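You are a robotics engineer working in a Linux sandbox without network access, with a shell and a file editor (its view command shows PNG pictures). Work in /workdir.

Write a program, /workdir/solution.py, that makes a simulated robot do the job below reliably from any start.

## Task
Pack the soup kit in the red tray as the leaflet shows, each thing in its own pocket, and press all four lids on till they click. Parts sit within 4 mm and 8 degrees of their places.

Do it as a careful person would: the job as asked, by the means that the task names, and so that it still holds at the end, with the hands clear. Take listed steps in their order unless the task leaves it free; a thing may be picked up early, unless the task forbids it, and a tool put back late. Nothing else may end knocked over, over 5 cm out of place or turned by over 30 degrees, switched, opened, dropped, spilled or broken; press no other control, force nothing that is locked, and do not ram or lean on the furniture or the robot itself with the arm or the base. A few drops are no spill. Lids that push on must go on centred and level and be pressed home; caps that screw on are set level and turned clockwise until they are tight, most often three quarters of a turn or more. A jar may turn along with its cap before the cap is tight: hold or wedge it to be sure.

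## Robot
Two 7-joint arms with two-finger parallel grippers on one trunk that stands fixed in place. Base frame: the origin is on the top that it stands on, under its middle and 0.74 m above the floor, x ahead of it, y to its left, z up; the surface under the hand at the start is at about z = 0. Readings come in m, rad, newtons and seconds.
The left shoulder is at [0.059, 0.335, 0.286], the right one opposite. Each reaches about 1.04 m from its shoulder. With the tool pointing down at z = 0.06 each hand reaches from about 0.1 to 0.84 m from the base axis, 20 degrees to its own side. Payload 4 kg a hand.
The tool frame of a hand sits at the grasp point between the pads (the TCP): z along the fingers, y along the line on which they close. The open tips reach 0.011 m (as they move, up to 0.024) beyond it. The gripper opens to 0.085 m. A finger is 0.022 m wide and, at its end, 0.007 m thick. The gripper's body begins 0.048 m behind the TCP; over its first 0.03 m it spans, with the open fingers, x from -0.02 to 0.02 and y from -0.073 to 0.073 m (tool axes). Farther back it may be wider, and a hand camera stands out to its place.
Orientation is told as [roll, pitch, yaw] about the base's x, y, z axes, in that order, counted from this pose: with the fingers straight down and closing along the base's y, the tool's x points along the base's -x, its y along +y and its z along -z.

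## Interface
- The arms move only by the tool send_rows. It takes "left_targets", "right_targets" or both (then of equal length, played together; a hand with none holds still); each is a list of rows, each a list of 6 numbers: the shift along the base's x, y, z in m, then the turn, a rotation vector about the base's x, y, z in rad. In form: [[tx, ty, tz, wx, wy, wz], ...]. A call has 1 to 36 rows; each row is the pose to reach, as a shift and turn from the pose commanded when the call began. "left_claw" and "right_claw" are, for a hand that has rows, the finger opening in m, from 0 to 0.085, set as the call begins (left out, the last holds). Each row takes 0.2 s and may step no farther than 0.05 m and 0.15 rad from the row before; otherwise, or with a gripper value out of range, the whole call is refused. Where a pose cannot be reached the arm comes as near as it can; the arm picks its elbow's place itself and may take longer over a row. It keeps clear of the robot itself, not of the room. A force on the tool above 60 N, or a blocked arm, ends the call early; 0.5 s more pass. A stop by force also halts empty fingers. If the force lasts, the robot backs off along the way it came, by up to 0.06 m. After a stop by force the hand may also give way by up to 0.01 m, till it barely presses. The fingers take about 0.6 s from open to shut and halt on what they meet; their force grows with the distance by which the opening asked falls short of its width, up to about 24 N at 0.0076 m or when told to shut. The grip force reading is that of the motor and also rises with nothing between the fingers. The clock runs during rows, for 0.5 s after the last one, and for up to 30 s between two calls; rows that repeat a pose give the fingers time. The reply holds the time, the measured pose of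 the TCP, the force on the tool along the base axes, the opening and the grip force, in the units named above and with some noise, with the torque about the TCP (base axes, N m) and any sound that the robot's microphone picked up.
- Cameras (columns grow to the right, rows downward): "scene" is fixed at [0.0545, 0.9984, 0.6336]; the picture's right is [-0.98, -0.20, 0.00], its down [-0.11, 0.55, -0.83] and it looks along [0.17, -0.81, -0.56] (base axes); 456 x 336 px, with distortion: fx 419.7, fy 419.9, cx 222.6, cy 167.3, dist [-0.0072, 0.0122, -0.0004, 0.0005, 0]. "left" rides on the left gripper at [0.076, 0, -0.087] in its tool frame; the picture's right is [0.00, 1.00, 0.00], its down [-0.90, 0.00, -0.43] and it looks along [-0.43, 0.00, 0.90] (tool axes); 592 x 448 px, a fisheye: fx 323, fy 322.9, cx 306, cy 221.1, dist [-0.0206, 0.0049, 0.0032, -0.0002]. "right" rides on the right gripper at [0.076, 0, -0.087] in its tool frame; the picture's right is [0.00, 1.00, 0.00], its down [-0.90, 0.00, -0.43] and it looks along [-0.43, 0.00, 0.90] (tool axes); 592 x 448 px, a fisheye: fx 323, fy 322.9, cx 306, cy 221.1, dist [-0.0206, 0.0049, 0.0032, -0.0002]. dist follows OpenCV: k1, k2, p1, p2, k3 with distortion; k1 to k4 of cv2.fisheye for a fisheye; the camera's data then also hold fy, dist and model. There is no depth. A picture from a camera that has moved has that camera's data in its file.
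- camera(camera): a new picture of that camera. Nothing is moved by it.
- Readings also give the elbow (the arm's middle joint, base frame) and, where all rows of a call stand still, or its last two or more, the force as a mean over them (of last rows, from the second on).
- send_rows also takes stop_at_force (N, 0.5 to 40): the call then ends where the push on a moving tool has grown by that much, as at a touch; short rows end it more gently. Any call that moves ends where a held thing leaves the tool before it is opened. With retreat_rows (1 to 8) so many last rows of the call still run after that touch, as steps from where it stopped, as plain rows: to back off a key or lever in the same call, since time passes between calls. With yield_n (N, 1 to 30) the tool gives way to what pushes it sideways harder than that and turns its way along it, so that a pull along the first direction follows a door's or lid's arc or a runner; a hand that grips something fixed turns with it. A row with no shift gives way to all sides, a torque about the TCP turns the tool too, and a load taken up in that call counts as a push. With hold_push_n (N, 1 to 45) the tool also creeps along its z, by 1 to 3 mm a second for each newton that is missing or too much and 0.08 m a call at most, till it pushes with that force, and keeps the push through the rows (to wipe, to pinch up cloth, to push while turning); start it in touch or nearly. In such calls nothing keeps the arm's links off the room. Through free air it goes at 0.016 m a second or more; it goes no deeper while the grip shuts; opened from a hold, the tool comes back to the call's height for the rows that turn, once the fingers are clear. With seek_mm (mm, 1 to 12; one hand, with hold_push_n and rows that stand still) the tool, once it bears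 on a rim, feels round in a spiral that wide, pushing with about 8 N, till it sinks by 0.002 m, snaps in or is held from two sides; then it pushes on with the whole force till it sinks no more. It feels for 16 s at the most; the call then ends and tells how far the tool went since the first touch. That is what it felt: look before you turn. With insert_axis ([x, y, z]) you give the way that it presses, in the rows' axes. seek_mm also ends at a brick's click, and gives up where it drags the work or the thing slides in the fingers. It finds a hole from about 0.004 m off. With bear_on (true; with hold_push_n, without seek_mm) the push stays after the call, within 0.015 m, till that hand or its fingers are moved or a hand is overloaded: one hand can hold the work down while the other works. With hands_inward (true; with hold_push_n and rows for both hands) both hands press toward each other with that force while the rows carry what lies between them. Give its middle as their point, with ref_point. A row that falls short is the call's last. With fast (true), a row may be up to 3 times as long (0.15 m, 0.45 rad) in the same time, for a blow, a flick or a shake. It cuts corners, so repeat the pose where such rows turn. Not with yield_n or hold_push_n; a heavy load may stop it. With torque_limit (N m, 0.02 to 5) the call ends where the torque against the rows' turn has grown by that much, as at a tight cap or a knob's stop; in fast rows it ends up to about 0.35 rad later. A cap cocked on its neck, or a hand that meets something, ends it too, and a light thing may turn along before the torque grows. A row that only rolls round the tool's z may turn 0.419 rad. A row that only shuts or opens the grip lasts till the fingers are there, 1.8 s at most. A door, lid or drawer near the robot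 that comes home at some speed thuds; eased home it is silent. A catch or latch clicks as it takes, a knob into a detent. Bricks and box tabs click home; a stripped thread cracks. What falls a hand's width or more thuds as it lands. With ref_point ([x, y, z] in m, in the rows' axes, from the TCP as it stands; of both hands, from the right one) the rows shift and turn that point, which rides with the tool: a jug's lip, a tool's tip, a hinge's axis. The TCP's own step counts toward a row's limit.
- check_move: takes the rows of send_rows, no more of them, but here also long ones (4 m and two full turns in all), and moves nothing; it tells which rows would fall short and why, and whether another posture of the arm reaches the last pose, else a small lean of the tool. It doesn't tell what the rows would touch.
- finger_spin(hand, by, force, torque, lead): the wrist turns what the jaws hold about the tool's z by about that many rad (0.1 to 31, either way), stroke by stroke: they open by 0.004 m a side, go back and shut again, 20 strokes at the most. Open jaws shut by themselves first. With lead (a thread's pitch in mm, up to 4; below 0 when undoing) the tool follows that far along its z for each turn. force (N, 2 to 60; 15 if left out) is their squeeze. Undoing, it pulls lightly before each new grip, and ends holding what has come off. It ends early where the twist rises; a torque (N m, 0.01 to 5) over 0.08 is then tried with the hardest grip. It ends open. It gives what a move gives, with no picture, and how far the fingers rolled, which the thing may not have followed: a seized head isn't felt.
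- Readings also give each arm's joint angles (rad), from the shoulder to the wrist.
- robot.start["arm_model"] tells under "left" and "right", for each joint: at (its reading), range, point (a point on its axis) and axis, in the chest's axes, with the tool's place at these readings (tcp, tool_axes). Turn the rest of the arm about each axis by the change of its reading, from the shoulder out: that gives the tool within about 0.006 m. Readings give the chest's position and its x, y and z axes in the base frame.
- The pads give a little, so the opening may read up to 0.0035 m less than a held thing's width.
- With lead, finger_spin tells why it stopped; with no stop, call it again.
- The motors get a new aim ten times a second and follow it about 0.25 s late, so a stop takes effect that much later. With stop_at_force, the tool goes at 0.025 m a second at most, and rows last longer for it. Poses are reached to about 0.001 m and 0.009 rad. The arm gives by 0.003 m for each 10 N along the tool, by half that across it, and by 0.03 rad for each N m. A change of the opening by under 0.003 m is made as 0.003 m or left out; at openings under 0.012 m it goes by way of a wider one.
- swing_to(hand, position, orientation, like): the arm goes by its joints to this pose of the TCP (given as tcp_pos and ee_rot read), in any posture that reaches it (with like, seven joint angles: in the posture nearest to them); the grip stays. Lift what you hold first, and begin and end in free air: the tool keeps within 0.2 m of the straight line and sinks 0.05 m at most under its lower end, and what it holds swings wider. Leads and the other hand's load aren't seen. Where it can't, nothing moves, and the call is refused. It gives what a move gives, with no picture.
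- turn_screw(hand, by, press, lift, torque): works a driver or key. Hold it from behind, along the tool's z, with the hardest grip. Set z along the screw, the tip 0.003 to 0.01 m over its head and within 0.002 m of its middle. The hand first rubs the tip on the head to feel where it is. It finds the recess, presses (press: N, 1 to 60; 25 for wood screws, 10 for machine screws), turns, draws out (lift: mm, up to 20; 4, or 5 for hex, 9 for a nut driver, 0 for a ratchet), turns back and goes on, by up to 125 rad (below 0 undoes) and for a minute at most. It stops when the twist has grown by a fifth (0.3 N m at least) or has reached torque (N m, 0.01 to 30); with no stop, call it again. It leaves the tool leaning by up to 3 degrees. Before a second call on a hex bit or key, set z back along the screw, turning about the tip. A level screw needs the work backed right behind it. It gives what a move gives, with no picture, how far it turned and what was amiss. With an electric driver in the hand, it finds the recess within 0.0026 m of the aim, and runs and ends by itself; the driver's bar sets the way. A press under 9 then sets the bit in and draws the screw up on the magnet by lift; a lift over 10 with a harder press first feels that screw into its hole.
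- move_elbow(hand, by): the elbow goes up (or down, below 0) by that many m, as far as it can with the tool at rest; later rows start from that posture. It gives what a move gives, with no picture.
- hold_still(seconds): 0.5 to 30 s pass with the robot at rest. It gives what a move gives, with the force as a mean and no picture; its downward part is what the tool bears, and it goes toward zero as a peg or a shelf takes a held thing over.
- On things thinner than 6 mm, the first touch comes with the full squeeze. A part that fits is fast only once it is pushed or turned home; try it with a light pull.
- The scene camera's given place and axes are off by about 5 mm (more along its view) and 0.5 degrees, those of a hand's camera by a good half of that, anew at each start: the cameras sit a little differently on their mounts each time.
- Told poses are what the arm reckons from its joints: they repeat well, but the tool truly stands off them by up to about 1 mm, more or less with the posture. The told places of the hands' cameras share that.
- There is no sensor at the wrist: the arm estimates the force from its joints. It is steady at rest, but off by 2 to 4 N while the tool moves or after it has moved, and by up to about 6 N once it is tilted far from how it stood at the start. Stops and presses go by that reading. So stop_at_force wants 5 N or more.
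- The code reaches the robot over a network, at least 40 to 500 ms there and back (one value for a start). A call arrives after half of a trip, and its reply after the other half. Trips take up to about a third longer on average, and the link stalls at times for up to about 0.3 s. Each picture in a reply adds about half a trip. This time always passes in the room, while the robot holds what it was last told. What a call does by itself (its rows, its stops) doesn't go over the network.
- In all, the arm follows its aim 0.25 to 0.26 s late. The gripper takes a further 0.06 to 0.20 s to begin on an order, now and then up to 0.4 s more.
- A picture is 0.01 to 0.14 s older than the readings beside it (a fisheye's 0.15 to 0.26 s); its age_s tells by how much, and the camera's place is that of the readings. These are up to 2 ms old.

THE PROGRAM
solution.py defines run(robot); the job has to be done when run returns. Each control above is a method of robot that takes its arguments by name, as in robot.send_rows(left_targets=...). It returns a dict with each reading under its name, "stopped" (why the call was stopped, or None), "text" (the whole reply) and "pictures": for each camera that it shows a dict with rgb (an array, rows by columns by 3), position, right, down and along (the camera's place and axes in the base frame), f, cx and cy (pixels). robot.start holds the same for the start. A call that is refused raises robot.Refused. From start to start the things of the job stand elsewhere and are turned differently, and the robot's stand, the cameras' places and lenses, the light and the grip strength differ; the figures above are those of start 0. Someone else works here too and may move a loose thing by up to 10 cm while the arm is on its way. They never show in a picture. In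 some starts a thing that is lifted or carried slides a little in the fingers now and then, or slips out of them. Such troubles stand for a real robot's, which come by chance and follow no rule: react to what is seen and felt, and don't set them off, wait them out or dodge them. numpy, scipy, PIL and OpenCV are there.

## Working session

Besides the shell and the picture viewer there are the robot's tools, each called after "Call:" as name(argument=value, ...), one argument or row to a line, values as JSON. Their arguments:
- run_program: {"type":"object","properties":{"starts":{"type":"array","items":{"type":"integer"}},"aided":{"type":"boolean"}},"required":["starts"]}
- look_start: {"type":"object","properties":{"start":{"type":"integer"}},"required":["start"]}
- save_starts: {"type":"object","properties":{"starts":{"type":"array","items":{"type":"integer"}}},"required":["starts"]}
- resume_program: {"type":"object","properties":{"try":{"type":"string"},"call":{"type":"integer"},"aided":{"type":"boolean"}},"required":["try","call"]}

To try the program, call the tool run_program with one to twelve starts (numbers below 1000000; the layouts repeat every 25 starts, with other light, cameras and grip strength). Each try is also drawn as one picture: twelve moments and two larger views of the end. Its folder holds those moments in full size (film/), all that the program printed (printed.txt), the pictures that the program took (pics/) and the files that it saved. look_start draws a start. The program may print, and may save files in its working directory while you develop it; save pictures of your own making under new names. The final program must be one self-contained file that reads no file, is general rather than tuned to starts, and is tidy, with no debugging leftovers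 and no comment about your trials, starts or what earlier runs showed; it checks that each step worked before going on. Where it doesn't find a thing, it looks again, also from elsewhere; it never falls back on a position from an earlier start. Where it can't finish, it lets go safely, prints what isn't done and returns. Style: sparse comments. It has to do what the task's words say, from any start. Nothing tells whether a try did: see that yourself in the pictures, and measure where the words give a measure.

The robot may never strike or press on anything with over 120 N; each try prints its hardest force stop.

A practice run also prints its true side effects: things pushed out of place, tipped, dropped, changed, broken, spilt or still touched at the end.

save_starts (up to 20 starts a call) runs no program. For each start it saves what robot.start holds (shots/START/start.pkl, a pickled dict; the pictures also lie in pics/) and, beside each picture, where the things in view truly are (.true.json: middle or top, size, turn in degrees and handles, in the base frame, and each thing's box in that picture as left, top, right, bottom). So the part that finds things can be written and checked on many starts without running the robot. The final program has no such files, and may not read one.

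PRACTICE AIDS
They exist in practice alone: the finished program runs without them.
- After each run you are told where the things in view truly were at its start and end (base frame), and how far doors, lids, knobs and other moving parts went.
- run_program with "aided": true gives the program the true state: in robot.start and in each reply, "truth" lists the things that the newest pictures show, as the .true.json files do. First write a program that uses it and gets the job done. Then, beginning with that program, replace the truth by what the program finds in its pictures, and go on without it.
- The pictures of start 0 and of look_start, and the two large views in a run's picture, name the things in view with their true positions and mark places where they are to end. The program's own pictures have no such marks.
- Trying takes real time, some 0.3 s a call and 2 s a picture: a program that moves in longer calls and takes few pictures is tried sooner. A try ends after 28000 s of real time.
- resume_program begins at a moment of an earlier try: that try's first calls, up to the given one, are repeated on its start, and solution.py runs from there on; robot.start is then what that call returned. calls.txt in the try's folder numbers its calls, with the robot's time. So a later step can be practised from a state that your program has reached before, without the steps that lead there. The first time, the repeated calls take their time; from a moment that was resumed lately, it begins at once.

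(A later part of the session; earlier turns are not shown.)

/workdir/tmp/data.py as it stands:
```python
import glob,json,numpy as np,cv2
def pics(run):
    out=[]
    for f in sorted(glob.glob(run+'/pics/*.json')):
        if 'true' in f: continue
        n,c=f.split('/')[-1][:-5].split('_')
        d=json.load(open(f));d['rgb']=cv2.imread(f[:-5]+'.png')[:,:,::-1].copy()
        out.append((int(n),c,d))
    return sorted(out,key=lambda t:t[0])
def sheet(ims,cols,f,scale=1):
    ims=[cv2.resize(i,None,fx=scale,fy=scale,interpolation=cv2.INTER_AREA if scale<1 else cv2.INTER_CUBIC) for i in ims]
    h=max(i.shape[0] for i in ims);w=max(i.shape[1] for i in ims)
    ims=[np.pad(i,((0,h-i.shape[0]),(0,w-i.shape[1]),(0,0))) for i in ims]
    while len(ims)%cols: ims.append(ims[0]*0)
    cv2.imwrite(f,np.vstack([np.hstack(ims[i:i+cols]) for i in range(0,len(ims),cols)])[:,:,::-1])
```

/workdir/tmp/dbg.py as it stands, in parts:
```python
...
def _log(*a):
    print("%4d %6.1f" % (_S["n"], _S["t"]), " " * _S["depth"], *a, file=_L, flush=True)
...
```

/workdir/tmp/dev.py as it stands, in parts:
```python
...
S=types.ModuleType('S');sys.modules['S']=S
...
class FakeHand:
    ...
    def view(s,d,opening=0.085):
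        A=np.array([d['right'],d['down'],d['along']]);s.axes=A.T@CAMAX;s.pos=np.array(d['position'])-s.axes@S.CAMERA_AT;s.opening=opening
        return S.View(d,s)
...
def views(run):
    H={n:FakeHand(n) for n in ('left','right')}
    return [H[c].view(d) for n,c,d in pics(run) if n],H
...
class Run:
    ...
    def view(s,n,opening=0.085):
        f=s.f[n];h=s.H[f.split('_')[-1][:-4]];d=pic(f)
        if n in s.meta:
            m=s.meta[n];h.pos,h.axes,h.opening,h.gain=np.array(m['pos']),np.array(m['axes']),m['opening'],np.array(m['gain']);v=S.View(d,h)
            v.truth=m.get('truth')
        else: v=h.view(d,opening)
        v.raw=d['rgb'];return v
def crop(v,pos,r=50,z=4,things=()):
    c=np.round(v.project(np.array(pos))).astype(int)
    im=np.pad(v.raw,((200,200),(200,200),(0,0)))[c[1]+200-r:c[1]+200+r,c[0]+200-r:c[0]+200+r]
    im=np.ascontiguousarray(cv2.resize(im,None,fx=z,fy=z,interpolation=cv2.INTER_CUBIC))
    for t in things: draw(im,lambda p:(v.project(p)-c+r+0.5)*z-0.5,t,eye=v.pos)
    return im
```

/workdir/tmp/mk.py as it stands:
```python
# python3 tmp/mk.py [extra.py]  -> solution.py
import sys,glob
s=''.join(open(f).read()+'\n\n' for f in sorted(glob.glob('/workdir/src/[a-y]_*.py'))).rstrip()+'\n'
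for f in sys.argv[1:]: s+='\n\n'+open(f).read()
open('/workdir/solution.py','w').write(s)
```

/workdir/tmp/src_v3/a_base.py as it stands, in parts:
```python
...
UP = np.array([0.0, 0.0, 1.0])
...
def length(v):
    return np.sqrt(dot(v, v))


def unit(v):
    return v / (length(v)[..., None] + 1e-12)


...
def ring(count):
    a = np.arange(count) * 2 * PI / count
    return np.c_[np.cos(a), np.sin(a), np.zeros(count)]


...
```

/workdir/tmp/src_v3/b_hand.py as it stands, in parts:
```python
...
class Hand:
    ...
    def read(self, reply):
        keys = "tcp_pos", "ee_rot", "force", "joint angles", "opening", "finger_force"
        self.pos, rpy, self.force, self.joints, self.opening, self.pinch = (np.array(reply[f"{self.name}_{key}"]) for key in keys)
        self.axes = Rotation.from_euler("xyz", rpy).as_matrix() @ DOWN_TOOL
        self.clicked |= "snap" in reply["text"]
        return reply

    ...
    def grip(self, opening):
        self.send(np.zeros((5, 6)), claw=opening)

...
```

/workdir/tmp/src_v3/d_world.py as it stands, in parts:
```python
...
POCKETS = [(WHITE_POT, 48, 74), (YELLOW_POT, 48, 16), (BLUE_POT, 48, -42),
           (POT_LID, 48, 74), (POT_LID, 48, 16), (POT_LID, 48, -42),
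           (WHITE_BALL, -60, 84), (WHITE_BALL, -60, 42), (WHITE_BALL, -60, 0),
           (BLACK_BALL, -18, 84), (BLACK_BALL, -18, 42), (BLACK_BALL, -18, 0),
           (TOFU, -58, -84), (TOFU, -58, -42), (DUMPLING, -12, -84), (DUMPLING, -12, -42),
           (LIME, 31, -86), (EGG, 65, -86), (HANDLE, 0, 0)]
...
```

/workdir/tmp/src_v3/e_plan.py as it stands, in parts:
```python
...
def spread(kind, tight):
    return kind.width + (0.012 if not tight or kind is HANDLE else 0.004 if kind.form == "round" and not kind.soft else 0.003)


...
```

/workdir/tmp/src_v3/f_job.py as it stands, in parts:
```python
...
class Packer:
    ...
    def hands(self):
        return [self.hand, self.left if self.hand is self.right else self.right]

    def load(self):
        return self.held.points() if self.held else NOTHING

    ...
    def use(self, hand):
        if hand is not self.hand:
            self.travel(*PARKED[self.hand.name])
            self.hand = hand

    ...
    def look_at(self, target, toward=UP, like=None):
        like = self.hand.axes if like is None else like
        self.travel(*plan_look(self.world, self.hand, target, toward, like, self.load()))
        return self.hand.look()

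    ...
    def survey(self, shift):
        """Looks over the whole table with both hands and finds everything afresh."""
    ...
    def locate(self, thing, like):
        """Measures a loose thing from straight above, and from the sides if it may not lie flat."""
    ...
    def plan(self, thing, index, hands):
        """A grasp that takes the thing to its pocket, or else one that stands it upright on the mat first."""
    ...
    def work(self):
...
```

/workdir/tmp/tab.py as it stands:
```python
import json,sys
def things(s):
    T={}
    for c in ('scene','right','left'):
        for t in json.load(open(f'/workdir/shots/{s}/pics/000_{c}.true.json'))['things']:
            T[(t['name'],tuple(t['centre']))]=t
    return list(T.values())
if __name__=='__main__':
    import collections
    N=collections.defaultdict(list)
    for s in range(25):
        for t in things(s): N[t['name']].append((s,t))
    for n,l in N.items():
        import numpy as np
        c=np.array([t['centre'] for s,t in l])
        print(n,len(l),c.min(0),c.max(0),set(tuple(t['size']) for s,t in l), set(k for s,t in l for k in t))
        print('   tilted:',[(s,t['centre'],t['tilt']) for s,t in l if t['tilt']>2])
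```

```bash
cd /workdir; f(){ awk -v a=$2 -v b=$3 '$1>=a && $1<=b' runs/044_start$1/log.txt | grep -v settle | cut -c1-${4:-170}; }; echo 13; f 13 150 170; echo 16; f 16 128 142 ; f 16 205 232 400; f 16 290 330; 
```

```text
13
 151  367.7    held yellow seasoning pot true offset in tool [0.9 0.5 0. ] open 40.4
 151  367.7    fit in check_hold <yellow pot [354.   25.7  92. ] tilt 0 yaw -135 s0.81> moved [ 0.  0. -1.] colour 0.35  | true yellow seasoning pot [1.  0.3 1. ]
 151  367.7    track_tray 382.4 72.4 -0.01 
 153  372.3    bring [[430.4  88.4  47. ], ax(yaw -135 slant 0)] 
 154  377.4    lower True to [430.4  88.4  57. ] at [430.2  88.7  57. ] ax(yaw -135 slant 0) F [0.8 0.7 0.4] open 40.4/20.4N 
 155  379.9     SLIDE yellow seasoning pot [ 2.5  1.2 -0.4] tilt 9
 155  379.9    lower False to [430.4  88.4  47. ] at [431.3  87.1  49.6] ax(yaw -135 slant 0) F [ 0.8 -1.9  3.7] open 40.4/19.8N 
 155  379.9    let_go
 156  382.6     grip 45.0 -> at [431.3  87.3  49.7] ax(yaw -135 slant 0) F [ 1.4 -0.9 -0.4] open 45.2/0.1N 
 157  385.2    inspect 1
 165  396.8     track_tray 384.8 73.4 0.21 
 165  396.8     fit in check_pocket <yellow pot [431.7  87.9  26. ] tilt 0 yaw 90 s0.82> moved [-1.  -1.7  0. ] colour 0.37  | true yellow seasoning pot [1.3 1.1 3. ]
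 165  396.8     fit in check_pocket <yellow pot [432.5  88.9  27.8] tilt 11 yaw 90 s0.88> moved [0.8 1.  1.8] colour 0.17  | true yellow seasoning pot [0.5 0.1 1.2]
 165  396.8  transfer 2
 165  396.8   plan [<right off [ 0.  0. 20.] pitch 0>, [[244.6 211.1  43. ], ax(yaw 180 slant 0)], True] 
 165  396.8   use right
 168  405.7   grip 53.0 -> at [ 400.2 -399.9  299.9] ax(yaw -180 slant 0) F [ 1.6 -1.1  0.3] open 53.2/0.1N 
16
 128  286.6   locate <yellow pot [161.8 -55.9  13. ] tilt 0 yaw 0 s0.80> | true yellow seasoning pot [ 1.2 -0.1  0. ] 
 128  286.6   plan [<left off [ 0.  0. 20.] pitch 0>, [[161.8 -55.9  33. ], ax(yaw -135 slant 0)], True] 
 128  286.6   pick <yellow pot [161.8 -55.9  13. ] tilt 0 yaw 0 s0.80> <left off [ 0.  0. 20.] pitch 0> [161.8 -55.9  33. ] ax(yaw -135 slant 0)
 129  288.9    grip 53.0 -> at [ 108.5 -109.6   96.2] ax(yaw -135 slant 0) F [ 1.  -0.3 -0.8] open 53.3/0.1N 
 134  293.9    fit in pick <yellow pot [161.5 -55.5  13. ] tilt 0 yaw 0 s0.80> moved [-0.3  0.4  0. ] colour 0.14  | true yellow seasoning pot [ 1.5 -0.5  0. ]
 136  301.6    lower True to [161.8 -55.9  33. ] at [161.3 -56.4  32.7] ax(yaw -135 slant 0) F [ 0.7 -0.5  1.8] open 53.3/0.0N 
 137  303.6    grip 35.0 -> at [161.4 -56.4  33.1] ax(yaw -135 slant 0) F [ 0.6 -0.4  2.1] open 39.6/18.3N 
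 138  306.2   put_in 1
 139  307.4    STOPPED stopped in row 3 (left hand): the held thing left the tool; the commanded pose is now the measured one
 139  307.4  PRINT Trouble: stopped in row 3 (left hand): the held thing left the tool; the commanded pose is now the measured one
 139  307.4  recover
 139  307.4   set_aside <yellow pot [161.8 -55.9  13. ] tilt 0 yaw 0 s0.80>
 214  466.5     found 18 of 18 trli(418,-82,31)0.62 li(320,541,13)0.82 eg(481,511,21)0.81 yepo(170,-16,13)0.76 blba(229,482,23)0.72 to(389,404,22)0.72 to(401,354,22)0.72 blba(135,506,13)0.70 blba(204,332,23)0.67 du(471,329,24)0.65 blpo(178,238,16)t26 0.60 du(481,388,24)0.59 whba(309,479,23)0.84 whba(311,407,23)0.83 whba(310,334,23)0.83 poli(277,-55,14)0.71 poli(96,146,4)0.61 poli(184,-149,12)t17 0
 214  466.5  transfer 1
 214  466.5   plan [<left off [ 0.  0. 20.] pitch 0>, [[170.6 -16.6  33. ], ax(yaw -165 slant 0)], True] 
 214  466.5   use left
 215  499.1   grip 53.0 -> at [318.  385.8 217. ] ax(yaw -90 slant 14) F [ 0.7 -0.7  0. ] open 53.3/0.0N 
 228  525.2  PRINT Trouble: the yellow pot is not where it was
 228  525.2  recover
 229  527.6   grip 58.3 -> at [175.9 -18.3  83.1] ax(yaw -15 slant 0) F [ 1.  -0.5  0.7] open 58.3/0.1N 
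 230  529.4  survey [  4.6 -28.5   0. ]
 293  669.9     found 18 of 18 trli(418,-82,31)0.59 li(320,540,13)0.80 eg(481,511,21)0.80 to(401,354,22)0.72 yepo(115,59,13)0.71 blba(229,482,23)0.70 to(389,403,22)0.69 b
 293  669.9  transfer 1
 293  669.9   plan [<right off [ 0.  0. 20.] pitch 0>, [[115.4  59.6  33. ], ax(yaw 165 slant 0)], True] 
 293  669.9   use right
 296  706.1   grip 53.0 -> at [ 399.6 -400.1  299.9] ax(yaw -180 slant 0) F [1.6 1.6 1.4] open 53.3/0.0N 
 300  714.2   locate <yellow pot [115.  60.  13.] tilt 0 yaw 0 s0.84> | true yellow seasoning pot [ 1. -0.  0.] 
 300  714.2   plan [<right off [ 0.  0. 20.] pitch 0>, [[115.  60.  33.], ax(yaw 165 slant 0)], True] 
 300  714.2   pick <yellow pot [115.  60.  13.] tilt 0 yaw 0 s0.84> <right off [ 0.  0. 20.] pitch 0> [115.  60.  33.] ax(yaw 165 slant 0)
 301  717.4    grip 53.0 -> at [ 77.4 125.2  96.3] ax(yaw 120 slant 0) F [ 1.4 -0.1  2.7] open 53.3/0.1N 
 307  725.8    fit in pick <yellow pot [115.   60.2  13. ] tilt 0 yaw 0 s0.81> moved [0.  0.2 0. ] colour 0.14  | true yellow seasoning pot [ 1.  -0.2  0. ]
 309  733.3    lower True to [115.  60.  33.] at [115.2  59.7  32.5] ax(yaw 165 slant 0) F [0.2 0.1 3.6] open 53.3/0.1N 
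 310  735.5    grip 35.0 -> at [115.2  59.9  32.9] ax(yaw 165 slant 0) F [ 0.3 -0.4  2.9] open 40.3/18.5N 
 311  738.1   put_in 1
 314  742.9    held yellow seasoning pot true offset in tool [ 0.8 -0.9 -0.1] open 40.3
 314  742.9    fit in check_hold <yellow pot [338.8 217.7  93.3] tilt 0 yaw 150 s0.85> moved [0.  0.  0.4] colour 0.31  | true yellow seasoning pot [ 1.2  0.3 -0.3]
 314  742.9    track_tray 381.4 171.9 0.09 
 315  745.4    bring [[429.6 187.8  46.9], ax(yaw 150 slant 0)] 
 316  750.6    lower True to [429.6 187.8  56.9] at [429.  188.   56.2] ax(yaw 150 slant 0) F [-1.5  0.6  1. ] open 40.3/18.7N 
 319  755.4    lower True to [429.6 187.8  46.9] at [429.7 188.   47.4] ax(yaw 150 slant 0) F [ 1.2 -1.6  2. ] open 40.3/18.1N 
 319  755.4    let_go
 320  757.4     grip 45.0 -> at [429.7 187.8  47.5] ax(yaw 150 slant 0) F [ 2.  -1.4  2.6] open 45.2/0.0N 
 321  760.0    inspect 1
 327  767.6     track_tray 381.4 172.0 0.08 
 327  767.6     fit in check_pocket <yellow pot [430.  188.3  26. ] tilt 0 yaw 90 s0.84> moved [0.6 0.2 0. ] colour 0.08  | true yellow seasoning pot [ 1.  -0.3 -0. ]
 327  767.6     fit in check_pocket <yellow pot [430.4 188.4  27.2] tilt 4 yaw 90 s0.87> moved [0.4 0.1 1.2] colour 0.06  | true yellow seasoning pot [ 0.6 -0.4 -1.2]
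 327  767.6  transfer 2
 327  767.6   plan [<right off [ 0.  0. 20.] pitch 24>, [[178.4 238.7  38.4], ax(yaw -177 slant 2)], False] 
 327  767.6   use right
 328  770.5   grip 53.0 -> at [344.7 165.5  87.8] ax(yaw -165 slant 34) F [-1.5  0.5  0.8] open 53.3/0.1N 
```

```bash
cd /workdir; f(){ awk -v a=$2 -v b=$3 '$1>=a && $1<=b' runs/044_start$1/log.txt | grep -v settle | cut -c1-${4:-170}; }; echo 3; f 3 738 762; echo 16; f 16 880 892; f 16 940 962 ; echo 19; f 19 276 290;  f 19 350 356 500; f 19 410 430 500
```

```text
3
 747 1312.5   locate <dumpling [495.2 320.1  21. ] tilt 0 yaw 0 s0.67> | true dumpling [-0.2 -0.1  3. ] 
 747 1312.5   plan [<left off [-3.  0. 19.] pitch 0>, [[492.3 319.4  40. ], ax(yaw 15 slant 0)], True] 
 747 1312.5   pick <dumpling [495.2 320.1  21. ] tilt 0 yaw 0 s0.67> <left off [-3.  0. 19.] pitch 0> [492.3 319.4  40. ] ax(yaw 15 slant 0)
 748 1315.3    grip 42.0 -> at [424.1 388.9  87.4] ax(yaw 135 slant 17) F [-0.1 -0.2 -1.5] open 42.4/0.1N 
 754 1324.3    fit in pick <dumpling [496.3 320.3  21. ] tilt 0 yaw 0 s0.67> moved [1.1 0.1 0. ] colour 0.30  | true dumpling [-1.3 -0.3  3. ]
 755 1329.9    lower True to [492.3 319.4  40. ] at [492.3 319.5  40. ] ax(yaw 15 slant 0) F [-0.5  0.  -0.1] open 42.4/0.0N 
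 756 1331.8    grip 30.5 -> at [492.3 319.7  39.9] ax(yaw 15 slant 0) F [-0.5  1.  -0.2] open 30.4/0.0N 
 757 1333.4    grip 28.2 -> at [492.3 319.7  40. ] ax(yaw 15 slant 0) F [-0.5  1.   0. ] open 27.6/1.0N 
 759 1335.0  PRINT Trouble: the dumpling was missed
 759 1335.0  recover
 760 1337.1   grip 32.6 -> at [492.3 319.7  40. ] ax(yaw 15 slant 0) F [-0.5  1.  -0.2] open 32.4/0.0N 
 761 1339.1  survey [-12.1  17.6   0. ]
16
 882 1814.2   locate <tofu [389.7 404.2  22. ] tilt 0 yaw -10 s0.83> | true fried tofu piece [ 1.3 -0.2  0. ] 
 882 1814.2   plan [<left off [ 0.  0. 28.] pitch 0>, [[389.7 404.2  50. ], ax(yaw -100 slant 0)], True] 
 882 1814.2   pick <tofu [389.7 404.2  22. ] tilt 0 yaw -10 s0.83> <left off [ 0.  0. 28.] pitch 0> [389.7 404.2  50. ] ax(yaw -100 slant 0)
 883 1816.8    grip 42.0 -> at [375.  329.4 104.8] ax(yaw -101 slant 0) F [ 1.4 -1.1  0.3] open 42.5/0.1N 
 886 1819.4    fit in pick <tofu [389.7 404.6  22. ] tilt 0 yaw -10 s0.78> moved [-0.   0.4  0. ] colour 0.01  | true fried tofu piece [ 1.3 -0.6  0. ]
 887 1824.5    lower True to [389.7 404.2  50. ] at [390.  404.   49.9] ax(yaw -100 slant 0) F [1.6 0.  0.6] open 42.5/0.0N 
 888 1826.4    grip 30.5 -> at [389.9 404.   49.8] ax(yaw -100 slant 0) F [1.6 0.  0.5] open 30.4/0.1N 
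 889 1828.2     STOPPED stopped in row 5 (left hand): the held thing left the tool; the commanded pose is now the measured one
 889 1828.2    grip 28.2 -> at [390.  404.3  49.5] ax(yaw -100 slant 0) F [1.5 0.  0.1] open 28.4/0.1N 
 892 1832.6   put_in 13
 941 1917.6     track_tray 381.3 172.9 0.07 
 941 1917.6     fit in check_pocket <dumpling [369.5  89.6  27. ] tilt 0 yaw 90 s0.71> moved [0.1 0.8 0. ] colour 0.12  | true dumpling [ 1.5 -0.6 -0. ]
 941 1917.6     fit in check_pocket <dumpling [369.1  89.2  25.8] tilt 3 yaw 90 s0.72> moved [-0.4 -0.4 -1.2] colour 0.10  | true dumpling [ 1.9 -0.2  1.2]
 941 1917.6  transfer 15
 941 1917.6   plan [<left off [ 0.  0. 19.] pitch 0>, [[481.8 388.9  43. ], ax(yaw -75 slant 0)], True] 
 941 1917.6   use left
 942 1920.2   grip 42.0 -> at [367.6  82.7  94.8] ax(yaw -105 slant 0) F [ 0.4 -0.9  1.7] open 42.5/0.2N 
 952 1937.8   locate <dumpling [482. 389.  24.] tilt 0 yaw 0 s0.58> | true dumpling [1. 0. 0.] 
 952 1937.8   plan [<left off [ 0.  0. 19.] pitch 0>, [[482. 389.  43.], ax(yaw 120 slant 0)], True] 
 952 1937.8   pick <dumpling [482. 389.  24.] tilt 0 yaw 0 s0.58> <left off [ 0.  0. 19.] pitch 0> [482. 389.  43.] ax(yaw 120 slant 0)
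 953 1940.1    grip 42.0 -> at [395.5 438.7  86.5] ax(yaw 150 slant 17) F [ 1.6 -0.9  1.7] open 42.5/0.0N 
 956 1943.7    fit in pick <dumpling [482.8 388.2  24. ] tilt 0 yaw 0 s0.73> moved [ 0.7 -0.8  0. ] colour 0.31  | true dumpling [0.2 0.8 0. ]
 957 1949.5    lower True to [482. 389.  43.] at [481.9 388.8  43.4] ax(yaw 120 slant 0) F [ 0.7 -0.2  1.8] open 42.5/0.1N 
 958 1951.4    grip 30.5 -> at [481.9 388.8  43.3] ax(yaw 120 slant 0) F [ 0.7 -0.1  1.8] open 30.4/0.1N 
 959 1953.2    grip 28.2 -> at [481.9 388.8  43.4] ax(yaw 120 slant 0) F [ 0.6 -0.1  2.2] open 28.1/0.7N 
 961 1955.2  PRINT Trouble: the dumpling was missed
 961 1955.2  recover
 962 1957.2   grip 33.1 -> at [481.9 388.8  43.3] ax(yaw 120 slant 0) F [ 0.6 -0.1  1.8] open 32.8/0.0N 
19
 276  532.0   grip 58.0 -> at [430.4  89.5  74.4] ax(yaw 150 slant 0) F [ 1.   1.4 -1.6] open 58.9/0.1N 
 281  540.0   locate <pot lid [ 173.9 -326.8    4.5] tilt 0 yaw 0 s0.45> 
 281  540.0   plan [<left off [ 3.   0.  20.7] pitch 12>, [[ 175.3 -326.8   25.4], ax(yaw 180 slant 12)], False] 
 281  540.0   pick <pot lid [ 173.9 -326.8    4.5] tilt 0 yaw 0 s0.45> <left off [ 3.   0.  20.7] pitch 12> [ 175.3 -326.8   25.4] ax(yaw 180 slant 12)
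 282  544.1    grip 58.0 -> at [ 227.6 -273.9   87. ] ax(yaw 45 slant 0) F [ 3.5  3.2 -1.3] open 58.9/0.0N 
 285  550.6    fit in pick <pot lid [ 174.1 -326.5    4.5] tilt 0 yaw 0 s0.48> moved [0.1 0.3 0. ] colour 0.00 
 287  558.9    lower True to [ 175.3 -326.8   25.4] at [ 175.4 -327.1   25.1] ax(yaw -180 slant 12) F [ 3.1  1.3 -0.7] open 58.9/0.1N 
 288  561.1    grip 0.0 -> at [ 175.5 -327.1   25.5] ax(yaw -180 slant 12) F [ 2.8  1.4 -0.8] open 0.0/21.3N 
 288  561.1  PRINT Trouble: the pot lid was missed
 288  561.1  recover
 289  562.9   grip 5.0 -> at [ 175.5 -327.3   25.7] ax(yaw -180 slant 12) F [ 2.1  1.1 -0.5] open 6.1/0.2N 
 290  565.4  survey [-12.1  17.6   0. ]
 353  692.3     found 13 of 14 trli(419,-182,31)0.62 li(361,393,23)0.79 eg(493,291,21)0.76 blba(133,269,13)0.73 blba(229,305,23)0.72 blba(229,382,23)0.72 to(404,223,22)0.66 to(442,308,22)0.65 du(471,230,24)0.58 du(461,454,14)t89 0.28 whba(310,234,23)0.84 whba(156,362,13)0.69 whba(147,85,13)0.68
 353  692.3  transfer 5
 353  692.3  PRINT Trouble: no pot lid is in sight
 353  692.3  recover
 354  724.1  survey [  4.6 -28.5   0. ]
 416  841.5     found 14 of 14 trli(419,-182,31)0.59 eg(494,291,21)0.79 li(361,393,23)0.78 blba(229,381,23)0.73 blba(133,269,13)0.72 blba(229,305,23)0.72 to(403,223,22)0.67 du(470,229,24)0.57 to(442,308,22)0.50 du(461,454,14)t89 0.31 whba(310,234,23)0.83 whba(156,362,13)0.67 whba(147,85,13)0.66 poli(220,-407,4)0.37
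 416  841.5  transfer 5
 416  841.5   plan [<left off [ 3.   0.  20.7] pitch 12>, [[ 221.3 -405.8   25.4], ax(yaw -105 slant 12)], False] 
 416  841.5   use left
 417  873.7   grip 58.0 -> at [334.7 339.3 216.7] ax(yaw -90 slant 14) F [ 1.4  1.7 -1.9] open 57.9/0.0N 
 422  885.8   locate <pot lid [ 218.8 -407.3    4.5] tilt 0 yaw 0 s0.37> 
 422  885.8   plan [<left off [-3.   0.  20.7] pitch 12>, [[ 219.8 -406.3   25.4], ax(yaw 45 slant 12)], False] 
 422  885.8   pick <pot lid [ 218.8 -407.3    4.5] tilt 0 yaw 0 s0.37> <left off [-3.   0.  20.7] pitch 12> [ 219.8 -406.3   25.4] ax(yaw 45 slant 12)
 423  888.9    grip 58.0 -> at [ 274.5 -352.9   87.6] ax(yaw 45 slant 0) F [ 1.2  0.9 -3.8] open 57.9/0.1N 
 427  892.9    fit in pick <pot lid [ 219.1 -407.     4.5] tilt 0 yaw 0 s0.60> moved [0.3 0.3 0. ] colour 0.00 
 429  901.6    lower True to [ 219.8 -406.3   25.4] at [ 220.  -406.1   25.2] ax(yaw 45 slant 12) F [ 0.4  0.6 -2.4] open 57.9/0.1N 
 430  903.5    grip 0.0 -> at [ 219.9 -406.1   25.1] ax(yaw 45 slant 12) F [ 0.5  0.6 -2.5] open 44.8/27.8N 
```

```bash
cd /workdir; cat > tmp/off.py <<'E'
# offsets of the packed things from a tray pose fitted to the truth: python3 tmp/off.py run [all]
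import sys,json,numpy as np
from scipy.optimize import least_squares
P={'white seasoning pot':[(48,74)],'yellow seasoning pot':[(48,16)],'blue seasoning pot':[(48,-42)],'white fish ball':[(-60,84),(-60,42),(-60,0)],
'black soup ball':[(-18,84),(-18,42),(-18,0)],'fried tofu piece':[(-58,-84),(-58,-42)],'dumpling':[(-12,-84),(-12,-42)],'small lime':[(31,-86)],'braised quail egg':[(65,-86)]}
def offsets(T):
    T=[(n,np.array(c[:2])*1000) for n,c in T if n in P]
    def res(x):
        R=np.array([[np.cos(x[2]),-np.sin(x[2])],[np.sin(x[2]),np.cos(x[2])]])
        out=[]
        for n,c in T:
            d=(c-x[:2])@R-np.array(P[n]); out.append(d[np.hypot(*d.T).argmin()])
        return np.array(out)
    w=np.array([0 if 'egg' in n else 1 for n,c in T])[:,None]
    x0=np.r_[[c for n,c in T if n=='yellow seasoning pot'][0]-(48,16),0]
    x=least_squares(lambda x:(res(x)*w).ravel(),x0,loss='soft_l1').x
    return x,[(n,d) for (n,c),d in zip(T,res(x))]
if __name__=='__main__':
  for run in sys.argv[1:]:
    last=None
    L=[json.loads(l) for l in open(f'/workdir/runs/{run}/views.jsonl')]
    for v in L:
        T=[(o['name'],o['centre']) for o in v['truth'] or []]
        if sum(n in P for n,c in T)<15: continue
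        x,o=offsets(T)
        if max(np.hypot(*d) for n,d in o)>8: continue
        e=[d for n,d in o if 'egg' in n][0]; t=[(q['tilt'],q['yaw']) for q in v['truth'] if 'egg' in q['name']][0]
        s='%s tray %.1f %.1f %.2f egg %s %.1f tilt %s worst other %s'%(run,x[0],x[1],np.degrees(x[2]),e.round(1),np.hypot(*e),t,max((round(np.hypot(*d),1),n) for n,d in o if 'egg' not in n))
        if s!=last: print(v['n'],s)
        last=s
E
python3 tmp/off.py 029_start6 042_start6 044_start{3,4,9,11,13,15,16,19}; grep -E "egg|nudge" runs/042_start6/log.txt | cut -c1-170
```

```text
866 029_start6 tray 383.1 171.8 0.30 egg [2.5 1.8] 3.1 tilt (30, -91.0) worst other (np.float64(1.5), 'white fish ball')
5 042_start6 tray 383.1 171.8 0.30 egg [2.5 1.8] 3.1 tilt (30, -91.0) worst other (np.float64(1.5), 'white fish ball')
103 042_start6 tray 383.1 171.8 0.30 egg [-3.5  2.8] 4.5 tilt (6, -84.0) worst other (np.float64(1.5), 'white fish ball')
120 042_start6 tray 383.1 171.8 0.30 egg [-3.5  2.8] 4.5 tilt (0, -83.0) worst other (np.float64(1.5), 'white fish ball')
136 042_start6 tray 383.2 171.8 0.23 egg [-3.5  2.9] 4.6 tilt (0, -83.0) worst other (np.float64(1.4), 'white fish ball')
1013 044_start3 tray 383.1 171.9 -0.24 egg [1.3 1.4] 1.9 tilt (0, -144.0) worst other (np.float64(1.3), 'black soup ball')
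868 044_start4 tray 382.5 172.3 0.41 egg [-1.1 -0.8] 1.4 tilt (0, 42.0) worst other (np.float64(1.7), 'white seasoning pot')
1075 044_start9 tray 384.6 175.0 0.18 egg [ 2.1 -1.2] 2.5 tilt (44, -168.0) worst other (np.float64(1.5), 'fried tofu piece')
887 044_start11 tray 382.4 173.8 0.33 egg [-1.9 -0.2] 1.9 tilt (0, -136.0) worst other (np.float64(1.5), 'fried tofu piece')
1019 044_start13 tray 385.6 71.0 0.32 egg [-1.1 -1.3] 1.7 tilt (0, 94.0) worst other (np.float64(2.2), 'black soup ball')
832 044_start15 tray 382.3 122.1 -0.03 egg [ 2.8 -2.1] 3.5 tilt (83, 77.0) worst other (np.float64(1.5), 'dumpling')
1147 044_start16 tray 382.1 173.1 0.35 egg [-0.6 -0.5] 0.8 tilt (0, 33.0) worst other (np.float64(1.4), 'dumpling')
979 044_start19 tray 383.2 73.1 0.16 egg [-0.4 -0.3] 0.5 tilt (0, 105.0) worst other (np.float64(1.6), 'fried tofu piece')
  90 1982.9   fit in check_pocket <egg [450.3  87.5  24.5] tilt 0 yaw 90 s0.68> moved [2.4 2.5 0. ] colour 0.15  | true braised quail egg [0.7 0.5 1.5]
  90 1982.9   fit in check_pocket <egg [450.3  87.6  24.8] tilt 0 yaw 90 s0.68> moved [-0.   0.1  0.3] colour 0.14  | true braised quail egg [0.7 0.4 1.2]
  90 1982.9   nudge <egg [450.3  87.5  24.5] tilt 0 yaw 90 s0.68> <egg [447.9  85.   24.5] tilt 0 yaw 90 s0.00>
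 109 2039.0   fit in check_pocket <egg [445.1  87.6  24.5] tilt 0 yaw 90 s0.68> moved [-2.5  2.6  0. ] colour 0.12  | true braised quail egg [-0.1  1.4  0.5]
 109 2039.0   fit in check_pocket <egg [445.1  87.6  24.7] tilt 0 yaw 90 s0.68> moved [-0.   0.   0.2] colour 0.12  | true braised quail egg [-0.1  1.4  0.3]
 109 2039.0   nudge <egg [445.1  87.6  24.5] tilt 0 yaw 90 s0.68> <egg [447.7  84.9  24.5] tilt 0 yaw 90 s0.00>
 124 2065.8   fit in check_pocket <egg [445.   87.9  24.5] tilt 0 yaw 90 s0.69> moved [-2.8  2.8  0. ] colour 0.12  | true braised quail egg [-0.   1.1  0.5]
 124 2065.8   fit in check_pocket <egg [445.   88.1  25.6] tilt 0 yaw 90 s0.69> moved [-0.1  0.2  1.1] colour 0.13  | true braised quail egg [ 0.   0.9 -0.6]
 124 2065.8   nudge <egg [445.   87.9  24.5] tilt 0 yaw 90 s0.69> <egg [447.8  85.1  24.5] tilt 0 yaw 90 s0.00>
 140 2094.0   fit in check_pocket <egg [445.2  87.9  24.5] tilt 0 yaw 90 s0.69> moved [-2.9  3.   0. ] colour 0.13  | true braised quail egg [-0.2  1.1  0.5]
 140 2094.0   fit in check_pocket <egg [445.2  88.   24.8] tilt 0 yaw 90 s0.69> moved [-0.   0.1  0.3] colour 0.14  | true braised quail egg [-0.2  1.   0.2]
```

```bash
cd /workdir; python3 - <<'E'
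import json,glob
for s in range(25):
    T={}
    for f in glob.glob(f'shots/{s}/pics/*.true.json'):
        for o in json.load(open(f))['things']: T[(o['name'],tuple(o['centre']))]=o
    print(s,[(o['name'][-10:],o['tilt'],o['centre'][2]) for o in T.values() if o['tilt']>3], len(T))
print({o['name']:o['size'] for o in T.values()})
E
cat tmp/dev.py; ls runs/044_start15/pics | tail -22
```

```text
0 [('tofu piece', 22, 0.018), ('small lime', 108, 0.013)] 16
1 [('small lime', 143, 0.013), (' quail egg', 142, 0.011)] 16
2 [('soning pot', 24, 0.018)] 16
3 [('dumpling', 88, 0.014), ('small lime', 108, 0.013)] 16
4 [('tofu piece', 27, 0.018), ('small lime', 44, 0.013)] 16
5 [('dumpling', 88, 0.014)] 16
6 [(' quail egg', 45, 0.012), ('pot lid', 16, 0.011)] 16
7 [(' quail egg', 45, 0.012)] 16
8 [('dumpling', 88, 0.015), ('pot lid', 20, 0.012)] 16
9 [('small lime', 76, 0.013), (' quail egg', 45, 0.012), ('soning pot', 32, 0.02)] 16
10 [(' quail egg', 142, 0.011), ('pot lid', 23, 0.013)] 16
11 [('dumpling', 88, 0.015)] 16
12 [] 16
13 [('tofu piece', 20, 0.018)] 16
14 [(' quail egg', 107, 0.011)] 16
15 [('dumpling', 88, 0.014), (' quail egg', 107, 0.011)] 16
16 [('soning pot', 27, 0.019)] 16
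17 [] 16
18 [(' soup ball', 52, 0.013), ('dumpling', 88, 0.014)] 16
19 [('dumpling', 88, 0.014), ('pot lid', 16, 0.011)] 16
20 [] 16
21 [('tofu piece', 26, 0.017), ('dumpling', 88, 0.014), ('small lime', 108, 0.013), ('soning pot', 24, 0.018)] 16
22 [('dumpling', 88, 0.014), (' quail egg', 76, 0.011)] 16
23 [(' quail egg', 107, 0.011)] 16
24 [('soning pot', 24, 0.018)] 16
{'black soup ball': [0.028, 0.028, 0.026], 'white fish ball': [0.028, 0.028, 0.026], 'fried tofu piece': [0.03, 0.03, 0.024], 'dumpling': [0.03, 0.03, 0.028], 'small lime': [0.028, 0.028, 0.026], 'braised quail egg': [0.024, 0.024, 0.023], 'white seasoning pot': [0.041, 0.041, 0.026], 'yellow seasoning pot': [0.041, 0.041, 0.026], 'blue seasoning pot': [0.041, 0.041, 0.026], 'pot lid': [0.046, 0.046, 0.009]}
import sys,glob,types,numpy as np,cv2
sys.path.insert(0,'/workdir/tmp')
from data import pics,sheet
from tab import things as truth
def source(): return ''.join(open(f).read()+'\n\n' for f in sorted(glob.glob('/workdir/src/[a-y]_*.py'))).rstrip()+'\n'
S=types.ModuleType('S');sys.modules['S']=S
open('/workdir/tmp/_S.py','w').write(source())
exec(compile(source(),'/workdir/tmp/_S.py','exec'),S.__dict__)
CAMAX=np.array([[0,1,0],[-0.9028,0,-0.43],[-0.43,0,0.9028]])
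class FakeHand:
    def __init__(s,n): s.name=n;s.mount=np.zeros(7);s.gain=np.ones(3);s.opening=0.085
    def view(s,d,opening=0.085):
        A=np.array([d['right'],d['down'],d['along']]);s.axes=A.T@CAMAX;s.pos=np.array(d['position'])-s.axes@S.CAMERA_AT;s.opening=opening
        return S.View(d,s)
RUNS={int(r.split('start')[1]):r for r in glob.glob('/workdir/runs/00[78]_start*')}
def survey(s):
    H={n:FakeHand(n) for n in ('left','right')}
    V=[H[c].view(d) for n,c,d in pics(RUNS[s]) if n]
    t0=S.find_tray(V)
    T=[]
    for n,idx in (('right',(2,3,4,5,6)),('left',(10,11,12,13))):
        T.append(S.fit_tray([V[i] for i in idx],t0,True))
    for v in V: v.mount(v.hand.mount)
    return V,H,t0,T
def u8(a): return np.clip(a,0,255).astype('u1')
def top(a): return np.ascontiguousarray(a[::-1,::-1])
RUNS2={int(r.split('start')[1]):r for r in glob.glob('/workdir/runs/015_start*')}
def views(run):
    H={n:FakeHand(n) for n in ('left','right')}
    return [H[c].view(d) for n,c,d in pics(run) if n],H
KN={'black soup ball':'BLACK_BALL','white fish ball':'WHITE_BALL','small lime':'LIME','braised quail egg':'EGG','fried tofu piece':'TOFU','dumpling':'DUMPLING','white seasoning pot':'WHITE_POT','yellow seasoning pot':'YELLOW_POT','blue seasoning pot':'BLUE_POT','pot lid':'POT_LID'}
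KN={k:getattr(S,v) for k,v in KN.items()}
np.set_printoptions(precision=2,suppress=True,linewidth=200)
def survey2(s):
    V,H=views(RUNS2[s]);t0=S.find_tray(V[:7])
    T=[S.fit_tray([V[i] for i in idx],t0,True) for idx in (range(7,15),range(15,23))]
    for v in V: v.mount(v.hand.mount)
    return V,H,t0,T
def anysurvey(s): return survey2(s) if s in RUNS2 else survey(s)
def draw(im,proj,th,col=(255,255,0),eye=None):
    p,t,w=S.outline(th.kind,th.pos[None],th.axes[None],th.pos+S.UP*5 if eye is None else eye)
    for u in proj(p[0][w[0]>0]): cv2.circle(im,tuple(np.round(u).astype(int)),0,col,-1)
def topview(V,things,f=2,G=None):
    G=G or S.Grid((0.02,-0.42),(0.65,0.68),0.002/f)
    rgb,seen=G.mosaic(V,0.02);im=top(u8(rgb))
    pr=lambda p:(np.array(im.shape[:2])-1-(p[...,:2]-G.lo)/G.step)[...,::-1]
    for t in things:
        draw(im,pr,t);cv2.putText(im,'%s %.2f %d'%(''.join(w[:2] for w in t.kind.name.split()),t.score,np.degrees(t.tilt)),tuple((pr(t.pos)+[-30,-25]).astype(int)),0,.4,(0,0,255))
    return im
import json,os,pickle
def shots(run):
    """call number -> picture file"""
    f=sorted((p for p in glob.glob(run+'/pics/*.png') if not os.path.basename(p).startswith('000')),key=lambda p:int(os.path.basename(p).split('_')[0]))
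    calls=[int(l.split()[0]) for l in open(run+'/calls.txt') if l.split()[-1]=='camera']
    return dict(zip(calls[-len(f):],f))
def pic(f):
    d=json.load(open(f[:-4]+'.json'));d['rgb']=cv2.imread(f)[:,:,::-1].copy();return d
class Run:
    def __init__(s,run):
        s.run=run if '/' in str(run) else glob.glob('/workdir/runs/%03d_*'%int(run))[0]
        s.f=shots(s.run);s.H={n:FakeHand(n) for n in ('left','right')};s.meta={}
        if os.path.exists(s.run+'/views.jsonl'):
            s.meta={m['n']:m for m in map(json.loads,open(s.run+'/views.jsonl'))}
            s.f=dict(zip(s.meta,list(s.f.values())[-len(s.meta):]))
            for m in s.meta.values(): s.H[m['hand']].mount=np.array(m['mount'])
        else:
            c=list(s.f);V=[s.view(n) for n in c[:27]];t0=S.find_tray(V[:7])
            for a in (V[7:15],V[15:23]): s.tray=S.fit_tray(a,t0,True)
    def view(s,n,opening=0.085):
        f=s.f[n];h=s.H[f.split('_')[-1][:-4]];d=pic(f)
        if n in s.meta:
            m=s.meta[n];h.pos,h.axes,h.opening,h.gain=np.array(m['pos']),np.array(m['axes']),m['opening'],np.array(m['gain']);v=S.View(d,h)
            v.truth=m.get('truth')
        else: v=h.view(d,opening)
        v.raw=d['rgb'];return v
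def crop(v,pos,r=50,z=4,things=()):
    c=np.round(v.project(np.array(pos))).astype(int)
    im=np.pad(v.raw,((200,200),(200,200),(0,0)))[c[1]+200-r:c[1]+200+r,c[0]+200-r:c[0]+200+r]
    im=np.ascontiguousarray(cv2.resize(im,None,fx=z,fy=z,interpolation=cv2.INTER_CUBIC))
    for t in things: draw(im,lambda p:(v.project(p)-c+r+0.5)*z-0.5,t,eye=v.pos)
    return im
863_left.json
863_left.png
878_left.json
878_left.png
888_left.json
888_left.png
893_left.json
893_left.png
897_left.json
897_left.png
902_left.json
902_left.png
905_left.json
905_left.png
908_left.json
908_left.png
912_left.json
912_left.png
918_left.json
918_left.png
924_left.json
924_left.png
```

```bash
cd /workdir; cat > tmp/t1.py <<'E'
from dev import *
rows=[]
for s,name in ((15,'braised quail egg'),(9,'braised quail egg'),(4,'braised quail egg'),(3,'small lime'),(4,'small lime'),(11,'small lime'),(11,'white fish ball'),(11,'black soup ball')):
    R=Run('/workdir/runs/044_start%d'%s);c=[]
    for n,m in R.meta.items():
        for o in m['truth'] or []:
            if o['name']==name:
                cam=np.array(m['pos'])+np.array(m['axes'])@S.CAMERA_AT
                c.append((np.linalg.norm(cam-o['centre']),n,o))
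    ims=[]
    for d,n,o in sorted(c,key=lambda x:x[0])[:6]:
        v=R.view(n);im=crop(v,o['centre'],r=48,z=2)
        cv2.putText(im,'%d t%d d%d'%(n,o['tilt'],d*1000),(2,12),0,.4,(255,255,0));ims.append(im)
    rows.append(np.hstack(ims))
cv2.imwrite('/workdir/tmp/o.png',np.vstack(rows)[:,:,::-1])
E
cd tmp; python3 t1.py
```

```text
Traceback (most recent call last):
  File "/workdir/tmp/t1.py", line 12, in <module>
    v=R.view(n);im=crop(v,o['centre'],r=48,z=2)
                   ~~~~^^^^^^^^^^^^^^^^^^^^^^^^
  File "/workdir/tmp/dev.py", line 79, in crop
    im=np.ascontiguousarray(cv2.resize(im,None,fx=z,fy=z,interpolation=cv2.INTER_CUBIC))
                            ~~~~~~~~~~^^^^^^^^^^^^^^^^^^^^^^^^^^^^^^^^^^^^^^^^^^^^^^^^^
cv2.error: OpenCV(4.12.0) /io/opencv/modules/imgproc/src/resize.cpp:4208: error: (-215:Assertion failed) !ssize.empty() in function 'resize'
```

View /workdir/tmp/o.png

```text
The path /workdir/tmp/o.png does not exist. Please provide a valid path.
```

```bash
cd /workdir/tmp; python3 - <<'E'
s=open('t1.py').read()
s=s.replace("                c.append(","                ax=np.array(m['axes'])@[-0.43,0,0.9]\n                if S.unit(o['centre']-cam)@ax>0.8: c.append(")
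open('t1.py','w').write(s)
E
python3 t1.py
```

```text
(no output)
```

View /workdir/tmp/o.png

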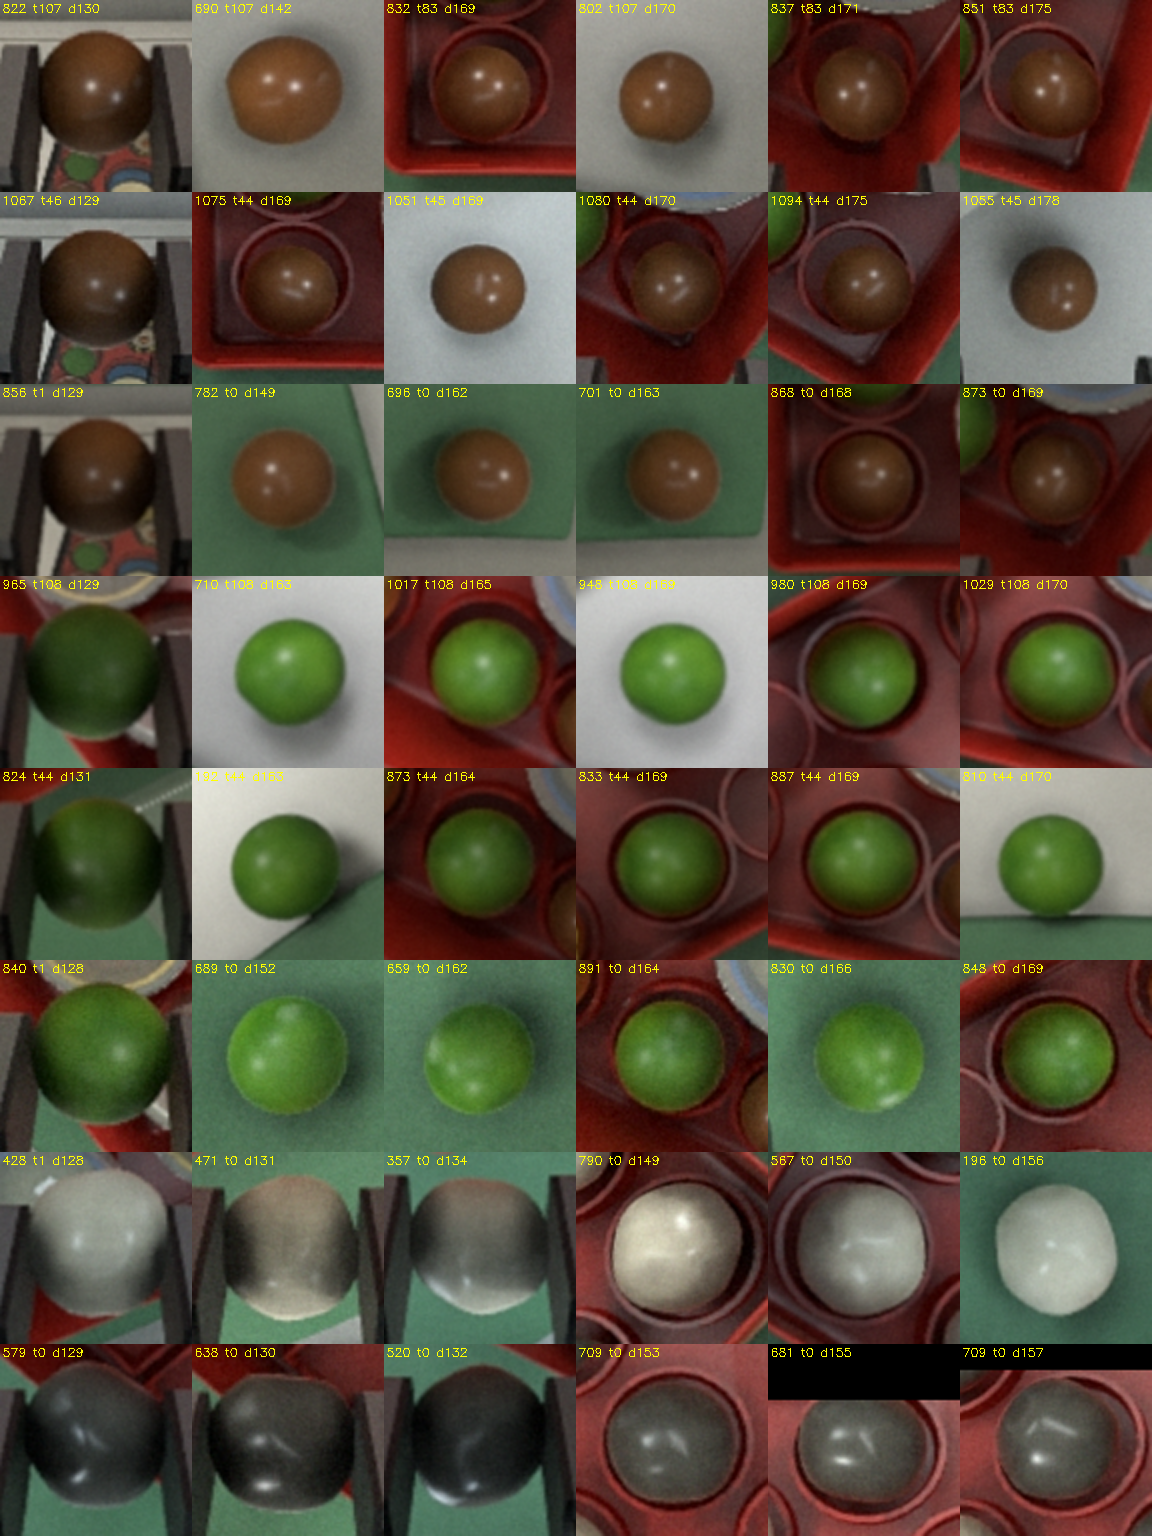

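```bash
cd /workdir; cat > tmp/r3.py <<'E'
def _work(self):
    self.survey(0 * UP)
    for thing in [t for t in self.world.loose if t.kind.form == "ball"]:
        try:
            grasp, pick, direct = self.plan(thing, [k for k, p in enumerate(POCKETS) if p[0] is thing.kind][0], self.hands())
            self.use(grasp.hand)
            self.hand.grip(spread(thing.kind, False))
            self.locate(thing, pick[1])
            for side in ring(6):
                toward = unit(UP + 1.15 * side)
                v = self.look_at(thing.pos, toward)
                _log("BALL", thing.kind.name, list(thing.pos.round(5).tolist()), "miss %.0f" % np.degrees(np.arccos(unit(v.pos - thing.pos) @ toward)), "dist %.0f" % (1000 * length(v.pos - thing.pos)))
        except Trouble as t:
            print("Trouble", t)
Packer.work = _work
def _run0(robot): Packer(robot).work()
E
python3 tmp/mk.py tmp/dbg.py tmp/r3.py
```

```text
(no output)
```

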